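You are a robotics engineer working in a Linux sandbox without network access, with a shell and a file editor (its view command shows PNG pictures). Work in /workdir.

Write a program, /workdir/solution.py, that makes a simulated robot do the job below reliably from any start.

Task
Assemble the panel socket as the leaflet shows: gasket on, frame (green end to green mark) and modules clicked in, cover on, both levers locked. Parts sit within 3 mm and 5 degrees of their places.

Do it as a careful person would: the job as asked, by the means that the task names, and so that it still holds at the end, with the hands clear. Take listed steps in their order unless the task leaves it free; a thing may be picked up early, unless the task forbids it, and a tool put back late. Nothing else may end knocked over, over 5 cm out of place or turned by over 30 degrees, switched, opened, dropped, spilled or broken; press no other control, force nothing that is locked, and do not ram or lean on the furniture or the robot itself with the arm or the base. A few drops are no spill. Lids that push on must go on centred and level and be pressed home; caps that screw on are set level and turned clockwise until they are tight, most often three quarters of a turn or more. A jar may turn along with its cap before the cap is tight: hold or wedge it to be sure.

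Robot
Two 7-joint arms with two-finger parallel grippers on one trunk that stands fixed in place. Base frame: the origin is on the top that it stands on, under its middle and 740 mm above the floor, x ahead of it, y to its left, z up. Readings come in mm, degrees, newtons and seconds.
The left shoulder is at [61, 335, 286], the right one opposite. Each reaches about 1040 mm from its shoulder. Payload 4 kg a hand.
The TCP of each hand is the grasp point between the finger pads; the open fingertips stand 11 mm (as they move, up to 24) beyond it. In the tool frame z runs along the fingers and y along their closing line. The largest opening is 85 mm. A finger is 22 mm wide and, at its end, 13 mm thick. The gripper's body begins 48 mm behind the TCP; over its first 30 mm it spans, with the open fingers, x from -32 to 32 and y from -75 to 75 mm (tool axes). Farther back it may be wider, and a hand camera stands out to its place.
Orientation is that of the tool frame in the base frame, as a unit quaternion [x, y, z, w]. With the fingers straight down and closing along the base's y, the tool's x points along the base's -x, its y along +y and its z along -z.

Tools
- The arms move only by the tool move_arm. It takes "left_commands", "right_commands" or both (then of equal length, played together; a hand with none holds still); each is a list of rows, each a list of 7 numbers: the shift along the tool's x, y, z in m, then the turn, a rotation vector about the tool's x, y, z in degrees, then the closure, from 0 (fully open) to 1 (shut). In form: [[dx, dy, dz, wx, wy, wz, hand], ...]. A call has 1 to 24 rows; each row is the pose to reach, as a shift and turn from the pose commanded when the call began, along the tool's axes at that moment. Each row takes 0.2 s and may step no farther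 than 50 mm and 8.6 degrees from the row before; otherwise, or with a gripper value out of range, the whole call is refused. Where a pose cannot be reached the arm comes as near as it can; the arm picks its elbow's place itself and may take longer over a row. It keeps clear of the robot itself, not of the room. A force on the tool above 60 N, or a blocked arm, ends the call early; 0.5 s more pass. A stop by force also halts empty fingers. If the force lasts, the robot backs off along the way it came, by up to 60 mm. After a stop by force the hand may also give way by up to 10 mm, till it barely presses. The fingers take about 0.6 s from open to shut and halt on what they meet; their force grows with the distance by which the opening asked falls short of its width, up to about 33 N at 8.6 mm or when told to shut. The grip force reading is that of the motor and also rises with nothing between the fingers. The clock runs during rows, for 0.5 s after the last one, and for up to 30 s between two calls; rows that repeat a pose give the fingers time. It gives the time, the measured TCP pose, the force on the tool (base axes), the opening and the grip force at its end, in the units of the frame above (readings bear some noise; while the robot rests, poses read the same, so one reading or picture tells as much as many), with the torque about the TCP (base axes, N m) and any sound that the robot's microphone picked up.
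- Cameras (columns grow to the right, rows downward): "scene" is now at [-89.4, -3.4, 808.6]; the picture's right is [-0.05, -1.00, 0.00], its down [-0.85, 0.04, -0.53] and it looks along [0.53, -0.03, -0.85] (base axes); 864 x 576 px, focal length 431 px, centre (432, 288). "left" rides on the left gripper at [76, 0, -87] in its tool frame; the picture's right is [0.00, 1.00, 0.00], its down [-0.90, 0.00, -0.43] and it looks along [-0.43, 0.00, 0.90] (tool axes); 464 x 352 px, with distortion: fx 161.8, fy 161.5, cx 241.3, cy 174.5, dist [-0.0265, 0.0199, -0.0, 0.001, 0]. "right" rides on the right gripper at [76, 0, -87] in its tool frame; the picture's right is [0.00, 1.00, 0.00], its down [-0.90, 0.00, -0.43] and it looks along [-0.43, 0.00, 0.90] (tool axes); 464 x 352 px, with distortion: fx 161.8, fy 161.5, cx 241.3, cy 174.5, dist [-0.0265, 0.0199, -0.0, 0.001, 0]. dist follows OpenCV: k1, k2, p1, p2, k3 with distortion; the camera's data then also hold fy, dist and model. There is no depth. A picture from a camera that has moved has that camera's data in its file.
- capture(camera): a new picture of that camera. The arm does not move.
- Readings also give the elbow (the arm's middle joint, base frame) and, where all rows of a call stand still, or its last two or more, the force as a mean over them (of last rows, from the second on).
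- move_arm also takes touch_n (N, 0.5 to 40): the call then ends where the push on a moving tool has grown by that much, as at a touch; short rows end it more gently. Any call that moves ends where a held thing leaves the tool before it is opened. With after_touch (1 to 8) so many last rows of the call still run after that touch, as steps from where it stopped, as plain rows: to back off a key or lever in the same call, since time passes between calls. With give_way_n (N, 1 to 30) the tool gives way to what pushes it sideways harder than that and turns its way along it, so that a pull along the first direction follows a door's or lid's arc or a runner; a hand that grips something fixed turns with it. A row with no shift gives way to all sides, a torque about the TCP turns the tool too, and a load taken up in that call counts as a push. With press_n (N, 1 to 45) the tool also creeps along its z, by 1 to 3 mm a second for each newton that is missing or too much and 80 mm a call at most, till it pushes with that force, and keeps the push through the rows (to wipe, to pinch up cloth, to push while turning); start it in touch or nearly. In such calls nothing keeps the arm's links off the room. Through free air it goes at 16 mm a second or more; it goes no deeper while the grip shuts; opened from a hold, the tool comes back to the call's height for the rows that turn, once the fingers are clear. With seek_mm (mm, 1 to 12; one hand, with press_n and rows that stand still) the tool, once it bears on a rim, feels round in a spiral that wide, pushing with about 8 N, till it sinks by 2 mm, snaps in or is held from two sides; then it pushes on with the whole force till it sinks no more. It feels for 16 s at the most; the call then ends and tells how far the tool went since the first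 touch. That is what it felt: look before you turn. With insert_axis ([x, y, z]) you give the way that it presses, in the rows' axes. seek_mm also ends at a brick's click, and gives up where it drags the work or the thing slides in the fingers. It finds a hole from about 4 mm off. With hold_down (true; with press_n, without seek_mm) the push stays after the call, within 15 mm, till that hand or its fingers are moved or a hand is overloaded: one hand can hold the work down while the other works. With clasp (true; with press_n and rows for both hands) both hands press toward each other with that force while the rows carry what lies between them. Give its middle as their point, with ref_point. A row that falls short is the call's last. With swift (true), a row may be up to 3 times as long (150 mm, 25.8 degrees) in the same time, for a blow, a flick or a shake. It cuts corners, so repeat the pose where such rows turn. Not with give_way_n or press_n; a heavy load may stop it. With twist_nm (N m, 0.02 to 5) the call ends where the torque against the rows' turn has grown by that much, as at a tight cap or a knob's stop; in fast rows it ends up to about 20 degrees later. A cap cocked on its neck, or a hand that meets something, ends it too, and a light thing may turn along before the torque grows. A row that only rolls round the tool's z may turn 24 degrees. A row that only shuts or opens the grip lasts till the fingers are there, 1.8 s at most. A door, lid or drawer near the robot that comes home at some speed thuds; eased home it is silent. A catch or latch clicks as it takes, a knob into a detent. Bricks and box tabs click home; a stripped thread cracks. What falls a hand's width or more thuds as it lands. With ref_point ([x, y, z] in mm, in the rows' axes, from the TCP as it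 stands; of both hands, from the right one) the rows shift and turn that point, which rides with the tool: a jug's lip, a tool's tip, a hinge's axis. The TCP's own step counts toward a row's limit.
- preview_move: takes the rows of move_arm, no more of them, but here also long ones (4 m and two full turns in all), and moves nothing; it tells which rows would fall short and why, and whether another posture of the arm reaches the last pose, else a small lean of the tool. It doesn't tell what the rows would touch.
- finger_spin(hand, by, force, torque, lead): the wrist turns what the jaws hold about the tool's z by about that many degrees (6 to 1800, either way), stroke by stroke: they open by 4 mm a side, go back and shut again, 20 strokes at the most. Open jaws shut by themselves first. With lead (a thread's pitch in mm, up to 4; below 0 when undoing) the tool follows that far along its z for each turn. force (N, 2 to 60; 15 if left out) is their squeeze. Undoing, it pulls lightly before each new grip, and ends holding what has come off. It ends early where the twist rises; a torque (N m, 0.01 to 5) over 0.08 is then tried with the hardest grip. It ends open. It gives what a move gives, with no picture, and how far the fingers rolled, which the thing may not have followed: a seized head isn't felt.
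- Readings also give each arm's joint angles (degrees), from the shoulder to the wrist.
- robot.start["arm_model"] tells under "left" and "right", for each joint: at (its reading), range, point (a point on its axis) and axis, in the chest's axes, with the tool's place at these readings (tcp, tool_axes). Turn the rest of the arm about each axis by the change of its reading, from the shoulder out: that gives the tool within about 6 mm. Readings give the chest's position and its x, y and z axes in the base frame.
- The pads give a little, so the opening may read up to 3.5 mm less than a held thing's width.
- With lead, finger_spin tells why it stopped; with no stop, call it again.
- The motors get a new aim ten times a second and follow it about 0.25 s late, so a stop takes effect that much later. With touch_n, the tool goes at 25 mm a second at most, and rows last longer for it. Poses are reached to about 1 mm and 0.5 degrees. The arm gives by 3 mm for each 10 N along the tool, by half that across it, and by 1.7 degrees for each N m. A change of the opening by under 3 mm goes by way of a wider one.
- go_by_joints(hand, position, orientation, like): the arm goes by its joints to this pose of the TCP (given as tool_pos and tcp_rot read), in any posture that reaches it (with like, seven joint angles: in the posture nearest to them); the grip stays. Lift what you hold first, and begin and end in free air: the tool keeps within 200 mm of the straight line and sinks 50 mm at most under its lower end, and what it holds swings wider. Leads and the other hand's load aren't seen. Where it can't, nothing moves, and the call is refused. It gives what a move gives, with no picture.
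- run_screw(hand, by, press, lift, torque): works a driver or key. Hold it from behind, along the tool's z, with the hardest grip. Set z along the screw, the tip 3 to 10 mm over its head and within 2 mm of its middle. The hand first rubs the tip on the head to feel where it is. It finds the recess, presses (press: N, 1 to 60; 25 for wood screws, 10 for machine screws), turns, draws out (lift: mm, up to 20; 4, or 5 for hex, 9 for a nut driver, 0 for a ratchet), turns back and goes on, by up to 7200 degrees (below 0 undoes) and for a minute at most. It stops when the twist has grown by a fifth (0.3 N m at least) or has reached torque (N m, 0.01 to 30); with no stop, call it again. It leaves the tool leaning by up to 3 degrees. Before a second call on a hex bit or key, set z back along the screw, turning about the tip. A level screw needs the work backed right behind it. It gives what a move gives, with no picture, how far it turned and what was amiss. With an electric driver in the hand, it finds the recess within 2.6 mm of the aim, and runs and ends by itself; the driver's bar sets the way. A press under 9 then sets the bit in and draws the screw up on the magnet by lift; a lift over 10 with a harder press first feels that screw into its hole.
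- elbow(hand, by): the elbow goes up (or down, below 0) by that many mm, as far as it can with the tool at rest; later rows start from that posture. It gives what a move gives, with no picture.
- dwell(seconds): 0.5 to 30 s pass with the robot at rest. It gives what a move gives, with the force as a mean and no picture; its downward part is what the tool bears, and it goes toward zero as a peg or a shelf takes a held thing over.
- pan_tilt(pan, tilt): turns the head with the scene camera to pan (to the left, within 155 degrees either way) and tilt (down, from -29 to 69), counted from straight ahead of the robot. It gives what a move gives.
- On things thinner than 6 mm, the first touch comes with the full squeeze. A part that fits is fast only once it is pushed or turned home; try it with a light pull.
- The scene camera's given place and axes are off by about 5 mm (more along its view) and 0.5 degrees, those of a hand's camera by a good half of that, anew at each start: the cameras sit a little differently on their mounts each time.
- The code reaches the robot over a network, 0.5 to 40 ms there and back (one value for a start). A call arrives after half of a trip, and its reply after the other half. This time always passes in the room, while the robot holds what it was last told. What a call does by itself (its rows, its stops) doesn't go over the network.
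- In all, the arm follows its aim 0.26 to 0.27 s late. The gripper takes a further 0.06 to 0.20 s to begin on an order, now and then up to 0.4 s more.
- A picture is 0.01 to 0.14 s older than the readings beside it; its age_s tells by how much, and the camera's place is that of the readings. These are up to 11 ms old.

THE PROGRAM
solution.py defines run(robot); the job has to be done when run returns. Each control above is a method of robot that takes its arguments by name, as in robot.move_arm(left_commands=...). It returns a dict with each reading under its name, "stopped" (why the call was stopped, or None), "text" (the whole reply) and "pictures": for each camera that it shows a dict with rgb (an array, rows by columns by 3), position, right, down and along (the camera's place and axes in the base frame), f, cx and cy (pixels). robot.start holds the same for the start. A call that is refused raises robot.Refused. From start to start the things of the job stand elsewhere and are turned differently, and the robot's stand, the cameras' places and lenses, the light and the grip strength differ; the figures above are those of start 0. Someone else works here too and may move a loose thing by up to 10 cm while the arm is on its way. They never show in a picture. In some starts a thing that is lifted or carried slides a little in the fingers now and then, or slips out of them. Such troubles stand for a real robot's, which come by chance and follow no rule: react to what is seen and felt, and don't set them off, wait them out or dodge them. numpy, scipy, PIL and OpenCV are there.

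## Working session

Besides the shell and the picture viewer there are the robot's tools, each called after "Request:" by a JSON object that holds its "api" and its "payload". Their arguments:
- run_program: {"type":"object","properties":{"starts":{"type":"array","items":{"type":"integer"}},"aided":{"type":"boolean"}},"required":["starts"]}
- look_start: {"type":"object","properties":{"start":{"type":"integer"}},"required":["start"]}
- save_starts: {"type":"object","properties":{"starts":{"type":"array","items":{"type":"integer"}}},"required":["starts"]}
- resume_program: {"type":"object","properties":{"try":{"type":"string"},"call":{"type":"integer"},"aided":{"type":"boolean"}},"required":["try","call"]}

Start 0 reads:
t: 0.0
left_tool_pos: [356.6, 119.7, 374.1]
left_tcp_rot: [0.0, 1.0, 0.0, 0.0]
left_force: [-0.2, -0.4, -0.5]
left_wrist_torque: [-0.02, -0.04, 0.01]
left_width: 85.1
left_finger_force: 0.1
left_joint angles: [14.8, 8.1, -24.0, 86.2, 3.3, 86.4, 141.3]
left_elbow: [114.2, 321.7, 704.0]
right_tool_pos: [498.6, -335.4, 244.4]
right_tcp_rot: [0.0, 1.0, 0.0, 0.0]
right_force: [-0.3, -0.7, 0.3]
right_wrist_torque: [0.02, -0.01, -0.03]
right_width: 85.3
right_finger_force: 0.0
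right_joint angles: [-41.6, 37.7, -69.4, 91.0, 36.0, 76.7, 147.6]
right_elbow: [242.8, -503.9, 619.3]
chest position: [-0.0, 0.0, 285.9]
chest axes: [[1.0, 0.0, 0.0], [0.0, 1.0, 0.0], [0.0, 0.0, 1.0]]
head pan, tilt: [-2.7, 58.0]
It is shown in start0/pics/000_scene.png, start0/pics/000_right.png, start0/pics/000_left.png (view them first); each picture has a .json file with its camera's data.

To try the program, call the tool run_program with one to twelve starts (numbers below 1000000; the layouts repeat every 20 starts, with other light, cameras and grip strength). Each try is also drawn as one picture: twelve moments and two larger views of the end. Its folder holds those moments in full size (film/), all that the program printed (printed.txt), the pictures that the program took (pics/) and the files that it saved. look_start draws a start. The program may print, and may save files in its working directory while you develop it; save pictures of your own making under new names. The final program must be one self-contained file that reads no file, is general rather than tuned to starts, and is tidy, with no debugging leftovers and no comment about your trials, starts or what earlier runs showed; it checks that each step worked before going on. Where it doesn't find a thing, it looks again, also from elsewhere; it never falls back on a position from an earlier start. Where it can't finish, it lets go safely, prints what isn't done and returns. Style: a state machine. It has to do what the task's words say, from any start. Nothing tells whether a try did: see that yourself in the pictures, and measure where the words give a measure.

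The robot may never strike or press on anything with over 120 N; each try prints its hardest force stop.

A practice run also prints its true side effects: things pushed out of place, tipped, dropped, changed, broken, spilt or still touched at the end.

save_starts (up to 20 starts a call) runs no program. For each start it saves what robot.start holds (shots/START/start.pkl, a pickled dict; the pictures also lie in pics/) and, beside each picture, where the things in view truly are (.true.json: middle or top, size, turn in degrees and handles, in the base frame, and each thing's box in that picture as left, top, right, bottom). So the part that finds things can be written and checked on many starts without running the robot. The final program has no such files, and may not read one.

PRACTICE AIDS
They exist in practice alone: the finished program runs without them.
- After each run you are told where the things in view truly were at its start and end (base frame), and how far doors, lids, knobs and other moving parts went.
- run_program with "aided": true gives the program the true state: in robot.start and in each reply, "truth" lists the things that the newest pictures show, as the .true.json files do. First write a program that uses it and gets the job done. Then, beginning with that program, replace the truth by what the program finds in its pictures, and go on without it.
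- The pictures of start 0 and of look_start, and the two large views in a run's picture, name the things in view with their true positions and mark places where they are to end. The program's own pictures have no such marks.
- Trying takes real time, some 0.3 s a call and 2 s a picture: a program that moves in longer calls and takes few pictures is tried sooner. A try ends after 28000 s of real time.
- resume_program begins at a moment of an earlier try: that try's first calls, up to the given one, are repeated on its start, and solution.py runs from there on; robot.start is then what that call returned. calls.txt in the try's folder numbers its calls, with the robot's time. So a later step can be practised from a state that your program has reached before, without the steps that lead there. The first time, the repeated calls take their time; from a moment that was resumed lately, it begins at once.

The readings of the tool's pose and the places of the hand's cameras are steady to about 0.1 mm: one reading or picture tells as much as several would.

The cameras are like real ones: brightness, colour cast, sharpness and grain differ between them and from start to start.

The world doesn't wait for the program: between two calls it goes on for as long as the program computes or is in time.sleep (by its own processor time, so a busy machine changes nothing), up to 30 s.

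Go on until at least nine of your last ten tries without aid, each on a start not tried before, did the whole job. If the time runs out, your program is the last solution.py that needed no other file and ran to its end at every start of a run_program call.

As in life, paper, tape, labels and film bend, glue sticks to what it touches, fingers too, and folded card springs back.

```bash
cd /workdir; ls -laR . | head -50; cat start0/pics/*.json
```

```text
.:
total 16
drwxr-xr-x  4 agent agent 4096 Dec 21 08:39 .
drwxr-xr-x 22 root  root  4096 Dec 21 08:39 ..
drwxr-xr-x  2 agent agent 4096 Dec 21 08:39 pics
drwxr-xr-x  3 agent agent 4096 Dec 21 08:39 start0

./pics:
total 8
drwxr-xr-x 2 agent agent 4096 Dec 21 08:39 .
drwxr-xr-x 4 agent agent 4096 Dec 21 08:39 ..

./start0:
total 12
drwxr-xr-x 3 agent agent 4096 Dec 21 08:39 .
drwxr-xr-x 4 agent agent 4096 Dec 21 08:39 ..
drwxr-xr-x 2 agent agent 4096 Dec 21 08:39 pics

./start0/pics:
total 1076
drwxr-xr-x 2 agent agent   4096 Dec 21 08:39 .
drwxr-xr-x 3 agent agent   4096 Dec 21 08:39 ..
-rw-r--r-- 1 agent agent    266 Jan  1  1970 000_left.json
-rw-r--r-- 1 agent agent 249723 Jan  1  1970 000_left.png
-rw-r--r-- 1 agent agent    266 Jan  1  1970 000_right.json
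-rw-r--r-- 1 agent agent 212376 Jan  1  1970 000_right.png
-rw-r--r-- 1 agent agent    195 Jan  1  1970 000_scene.json
-rw-r--r-- 1 agent agent 617452 Jan  1  1970 000_scene.png
{"position": [279.8, 120.1, 461.3], "right": [-0.0011, 1.0, 0.0001], "down": [0.9022, 0.001, 0.4312], "along": [0.4312, 0.0005, -0.9022], "f": 161.8, "cx": 241.3, "cy": 174.5, "fy": 161.5, "dist": [-0.0265, 0.0199, -0.0, 0.001, 0], "model": "radial", "age_s": 0.048}{"position": [422.1, -335.6, 330.6], "right": [-0.001, 1.0, 0.0006], "down": [0.9022, 0.0007, 0.4312], "along": [0.4312, 0.001, -0.9022], "f": 161.8, "cx": 241.3, "cy": 174.5, "fy": 161.5, "dist": [-0.0265, 0.0199, -0.0, 0.001, 0], "model": "radial", "age_s": 0.026}{"position": [-89.4, -3.4, 808.6], "right": [-0.0475, -0.9989, 0.0], "down": [-0.8474, 0.0403, -0.5294], "along": [0.5288, -0.0251, -0.8484], "f": 431.4, "cx": 432.0, "cy": 288.0, "age_s": 0.049}
```

View /workdir/start0/pics/000_scene.png

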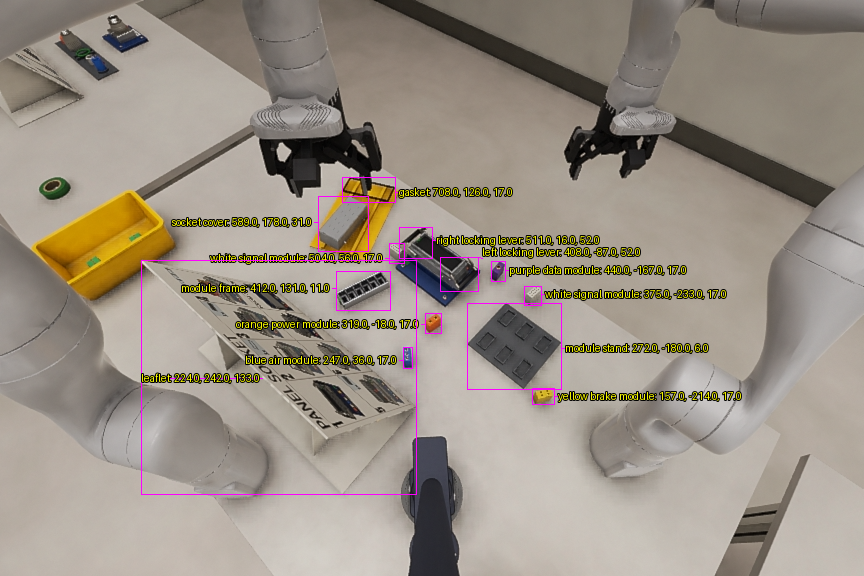

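View /workdir/start0/pics/000_right.png

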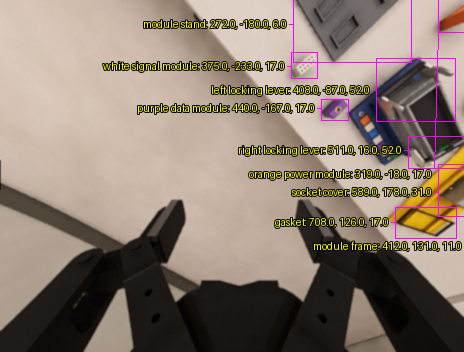

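View /workdir/start0/pics/000_left.png

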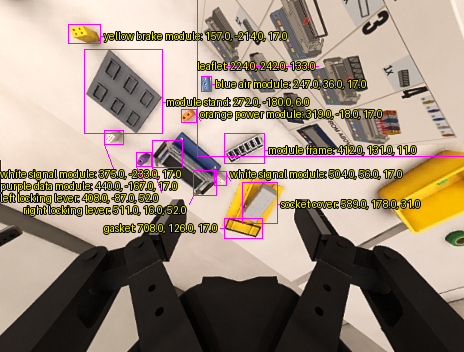

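Request:
{"api": "save_starts", "payload": {"starts": [0,1,2,3,4,5,6,7,8,9,10,11,12,13,14,15,16,17,18,19]}}

```text
shots/0: start.pkl, pics/000_scene.true.json, pics/000_right.true.json, pics/000_left.true.json
shots/1: start.pkl, pics/000_scene.true.json, pics/000_right.true.json, pics/000_left.true.json
shots/2: start.pkl, pics/000_scene.true.json, pics/000_right.true.json, pics/000_left.true.json
shots/3: start.pkl, pics/000_scene.true.json, pics/000_right.true.json, pics/000_left.true.json
shots/4: start.pkl, pics/000_scene.true.json, pics/000_right.true.json, pics/000_left.true.json
shots/5: start.pkl, pics/000_scene.true.json, pics/000_right.true.json, pics/000_left.true.json
shots/6: start.pkl, pics/000_scene.true.json, pics/000_right.true.json, pics/000_left.true.json
shots/7: start.pkl, pics/000_scene.true.json, pics/000_right.true.json, pics/000_left.true.json
shots/8: start.pkl, pics/000_scene.true.json, pics/000_right.true.json, pics/000_left.true.json
shots/9: start.pkl, pics/000_scene.true.json, pics/000_right.true.json, pics/000_left.true.json
shots/10: start.pkl, pics/000_scene.true.json, pics/000_right.true.json, pics/000_left.true.json
shots/11: start.pkl, pics/000_scene.true.json, pics/000_right.true.json, pics/000_left.true.json
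shots/12: start.pkl, pics/000_scene.true.json, pics/000_right.true.json, pics/000_left.true.json
shots/13: start.pkl, pics/000_scene.true.json, pics/000_right.true.json, pics/000_left.true.json
shots/14: start.pkl, pics/000_scene.true.json, pics/000_right.true.json, pics/000_left.true.json
shots/15: start.pkl, pics/000_scene.true.json, pics/000_right.true.json, pics/000_left.true.json
shots/16: start.pkl, pics/000_scene.true.json, pics/000_right.true.json, pics/000_left.true.json
shots/17: start.pkl, pics/000_scene.true.json, pics/000_right.true.json, pics/000_left.true.json
shots/18: start.pkl, pics/000_scene.true.json, pics/000_right.true.json, pics/000_left.true.json
shots/19: start.pkl, pics/000_scene.true.json, pics/000_right.true.json, pics/000_left.true.json
```

Request:
{"api": "look_start", "payload": {"start": 1}}

```text
t: 0.0
left_tool_pos: [420.5, 344.9, 360.2]
left_tcp_rot: [0.0, 1.0, 0.0, 0.001]
left_force: [-0.1, -0.2, 0.5]
left_wrist_torque: [0.01, 0.0, 0.01]
left_width: 85.3
left_finger_force: 0.1
left_joint angles: [116.8, -36.3, 76.6, 91.3, 35.5, 96.8, 141.5]
left_elbow: [181.7, 542.1, 628.0]
right_tool_pos: [451.8, -84.7, 334.3]
right_tcp_rot: [0.0, 1.0, 0.0, 0.0]
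right_force: [0.4, 0.9, -0.7]
right_wrist_torque: [-0.01, 0.01, 0.03]
right_width: 84.9
right_finger_force: 0.1
right_joint angles: [19.9, 22.1, -18.6, 75.0, 6.9, 83.9, 142.1]
right_elbow: [207.5, -280.6, 677.8]
chest position: [-0.0, 0.0, 285.9]
chest axes: [[1.0, -0.0002, 0.0], [0.0002, 1.0, 0.0], [0.0, 0.0, 1.0]]
head pan, tilt: [18.4, 62.5]
pictures: runs/002_start1/pics/000_scene.png, runs/002_start1/pics/000_right.png, runs/002_start1/pics/000_left.png
```

```bash
cd /workdir; cat shots/0/pics/000_scene.true.json; echo; python3 -c "
import pickle
d=pickle.load(open('shots/0/start.pkl','rb'))
for k,v in d.items():
    if k=='pictures':
        for c,p in v.items(): print(c,{a:(b if a!='rgb' else b.shape) for a,b in p.items()})
    else: print(k,repr(v))
"; nproc; free -g; python3 -c "import cv2,scipy,numpy;print(cv2.__version__,scipy.__version__,numpy.__version__)"; pip list 2>/dev/null
```

```text
{"time_s": 0.0, "things": [{"name": "gasket", "centre": [708.0, 126.0, 17.0], "size": [124.0, 52.0, 5.0], "yaw": 70.0, "tilt": 0, "foot_top_z": [14.0, 19.0], "box": [342, 177, 395, 202]}, {"name": "socket cover", "centre": [589.0, 178.0, 31.0], "size": [124.0, 64.0, 41.0], "yaw": 150.0, "tilt": 9, "foot_top_z": [4.0, 58.0], "box": [318, 196, 368, 251]}, {"name": "module frame", "centre": [412.0, 131.0, 11.0], "size": [112.0, 37.0, 22.0], "yaw": 118.0, "tilt": 0, "foot_top_z": [0.0, 22.0], "box": [336, 271, 390, 310]}, {"name": "orange power module", "centre": [319.0, -18.0, 17.0], "size": [15.0, 30.0, 34.0], "yaw": -146.0, "tilt": 0, "foot_top_z": [0.0, 34.0], "box": [425, 313, 441, 333]}, {"name": "white signal module", "centre": [375.0, -233.0, 17.0], "size": [15.0, 30.0, 34.0], "yaw": -140.0, "tilt": 0, "foot_top_z": [0.0, 34.0], "box": [524, 286, 541, 305]}, {"name":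 "blue air module", "centre": [247.0, 36.0, 17.0], "size": [15.0, 30.0, 34.0], "yaw": -89.0, "tilt": 0, "foot_top_z": [0.0, 34.0], "box": [403, 347, 412, 368]}, {"name": "white signal module", "centre": [504.0, 56.0, 17.0], "size": [15.0, 30.0, 34.0], "yaw": 135.0, "tilt": 0, "foot_top_z": [0.0, 34.0], "box": [389, 243, 404, 263]}, {"name": "purple data module", "centre": [440.0, -167.0, 17.0], "size": [15.0, 30.0, 34.0], "yaw": -130.0, "tilt": 0, "foot_top_z": [0.0, 34.0], "box": [491, 261, 505, 281]}, {"name": "yellow brake module", "centre": [157.0, -214.0, 17.0], "size": [15.0, 30.0, 34.0], "yaw": -170.0, "tilt": 0, "foot_top_z": [0.0, 34.0], "box": [532, 388, 554, 404]}, {"name": "left locking lever", "centre": [408.0, -87.0, 52.0], "handles": [[401.0, -94.0, 49.0]], "moves": "turns", "axis": [0.71, -0.71, 0.0], "pivot": [431.0, -64.0, 52.0], "now": 45.0, "shut_open": [0.0, 45.0], "box": [440, 257, 478, 291]}, {"name": "leaflet", "centre": [224.0, 242.0, 133.0], "size": [420.0, 193.0, 265.0], "yaw": 48.0, "tilt": 0, "foot_top_z": [0.0, 265.0], "box": [141, 260, 416, 494]}, {"name": "module stand", "centre": [272.0, -180.0, 6.0], "size": [140.0, 130.0, 12.0], "yaw": 45.0, "tilt": 0, "foot_top_z": [0.0, 12.0], "box": [467, 303, 561, 389]}, {"name": "right locking lever", "centre": [511.0, 16.0, 52.0], "handles": [[518.0, 23.0, 49.0]], "moves": "turns", "axis": [-0.71, 0.71, 0.0], "pivot": [488.0, -7.0, 52.0], "now": 45.0, "shut_open": [0.0, 45.0], "box": [399, 227, 432, 258]}]}
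stopped None
text 't: 0.0\nleft_tool_pos: [356.6, 119.7, 374.1]\nleft_tcp_rot: [0.0, 1.0, 0.0, 0.0]\nleft_force: [-0.2, -0.4, -0.5]\nleft_wrist_torque: [-0.02, -0.04, 0.01]\nleft_width: 85.1\nleft_finger_force: 0.1\nleft_joint angles: [14.8, 8.1, -24.0, 86.2, 3.3, 86.4, 141.3]\nleft_elbow: [114.2, 321.7, 704.0]\nright_tool_pos: [498.6, -335.4, 244.4]\nright_tcp_rot: [0.0, 1.0, 0.0, 0.0]\nright_force: [-0.3, -0.7, 0.3]\nright_wrist_torque: [0.02, -0.01, -0.03]\nright_width: 85.3\nright_finger_force: 0.0\nright_joint angles: [-41.6, 37.7, -69.4, 91.0, 36.0, 76.7, 147.6]\nright_elbow: [242.8, -503.9, 619.3]\nchest position: [-0.0, 0.0, 285.9]\nchest axes: [[1.0, 0.0, 0.0], [0.0, 1.0, 0.0], [0.0, 0.0, 1.0]]\nhead pan, tilt: [-2.7, 58.0]'
t 0.0
left_tool_pos [356.6, 119.7, 374.1]
left_tcp_rot [0.0, 1.0, 0.0, 0.0]
left_force [-0.2, -0.4, -0.5]
left_wrist_torque [-0.02, -0.04, 0.01]
left_width 85.1
left_finger_force 0.1
left_joint angles [14.8, 8.1, -24.0, 86.2, 3.3, 86.4, 141.3]
left_elbow [114.2, 321.7, 704.0]
right_tool_pos [498.6, -335.4, 244.4]
right_tcp_rot [0.0, 1.0, 0.0, 0.0]
right_force [-0.3, -0.7, 0.3]
right_wrist_torque [0.02, -0.01, -0.03]
right_width 85.3
right_finger_force 0.0
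right_joint angles [-41.6, 37.7, -69.4, 91.0, 36.0, 76.7, 147.6]
right_elbow [242.8, -503.9, 619.3]
chest position [-0.0, 0.0, 285.9]
chest axes [[1.0, 0.0, 0.0], [0.0, 1.0, 0.0], [0.0, 0.0, 1.0]]
head pan, tilt [-2.7, 58.0]
scene {'position': array([-89.4,  -3.4, 808.6]), 'right': array([-0.0475, -0.9989,  0.    ]), 'down': array([-0.8474,  0.0403, -0.5294]), 'along': array([ 0.5288, -0.0251, -0.8484]), 'f': 431.4, 'cx': 432.0, 'cy': 288.0, 'age_s': 0.049, 'rgb': (576, 864, 3)}
right {'position': array([ 422.1, -335.6,  330.6]), 'right': array([-1.e-03,  1.e+00,  6.e-04]), 'down': array([9.022e-01, 7.000e-04, 4.312e-01]), 'along': array([ 0.4312,  0.001 , -0.9022]), 'f': 161.8, 'cx': 241.3, 'cy': 174.5, 'fy': 161.5, 'dist': array([-0.0265,  0.0199, -0.    ,  0.001 ,  0.    ]), 'model': 'radial', 'age_s': 0.026, 'rgb': (352, 464, 3)}
left {'position': array([279.8, 120.1, 461.3]), 'right': array([-1.1e-03,  1.0e+00,  1.0e-04]), 'down': array([0.9022, 0.001 , 0.4312]), 'along': array([ 4.312e-01,  5.000e-04, -9.022e-01]), 'f': 161.8, 'cx': 241.3, 'cy': 174.5, 'fy': 161.5, 'dist': array([-0.0265,  0.0199, -0.    ,  0.001 ,  0.    ]), 'model': 'radial', 'age_s': 0.048, 'rgb': (352, 464, 3)}
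arm_model {'left': {'at': [14.78, 8.05, -23.96, 86.2, 3.27, 86.43, 141.27], 'range': [[-175.0, 175.0], [-126.0, 126.0], [-175.0, 175.0], [2.0, 145.0], [-175.0, 175.0], [-117.0, 117.0], [-175.0, 175.0]], 'point': [[60.0, 330.0, -128.3], [61.4, 335.2, 0.0], [91.5, 333.8, 208.3], [116.0, 321.3, 417.0], [274.3, 186.2, 404.4], [356.7, 119.9, 397.8], [356.6, 119.8, 230.4]], 'axis': [[0.0, 0.0, -1.0], [0.2552, 0.9669, 0.0], [0.1355, -0.0358, 0.9901], [0.6219, 0.781, -0.0569], [0.7786, -0.6245, -0.0622], [0.6257, 0.7801, 0.0001], [0.0001, 0.0, -1.0]], 'slides': [False, False, False, False, False, False, False], 'tcp': [356.6, 119.8, 88.3], 'tool_axes': [[-1.0, 0.0, -0.0001], [0.0, 1.0, 0.0], [0.0001, 0.0, -1.0]]}, 'right': {'at': [-41.57, 37.74, -69.38, 90.99, 36.04, 76.73, 147.57], 'range': [[-175.0, 175.0], [-126.0, 126.0], [-175.0, 175.0], [2.0, 145.0], [-175.0, 175.0], [-117.0, 117.0], [-175.0, 175.0]], 'point': [[60.0, -330.0, -128.3], [56.4, -334.0, 0.0], [148.5, -424.2, 166.4], [242.8, -504.9, 336.4], [412.0, -391.2, 292.3], [498.9, -335.7, 268.0], [498.8, -335.5, 100.6]], 'axis': [[0.0, 0.0, 1.0], [0.6636, 0.7481, 0.0], [-0.4579, 0.4061, -0.7908], [-0.32, 0.7546, 0.5728], [-0.8214, -0.5223, 0.2292], [-0.5366, 0.8439, 0.0003], [-0.0001, -0.0004, 1.0]], 'slides': [False, False, False, False, False, False, False], 'tcp': [498.8, -335.4, -41.5], 'tool_axes': [[-1.0, -0.0003, -0.0001], [-0.0003, 1.0, 0.0004], [0.0001, 0.0004, -1.0]]}}
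2
               total        used        free      shared  buff/cache   available
Mem:               3           0           3           0           0           3
Swap:              0           0           0
4.12.0 1.16.1 2.3.5
```

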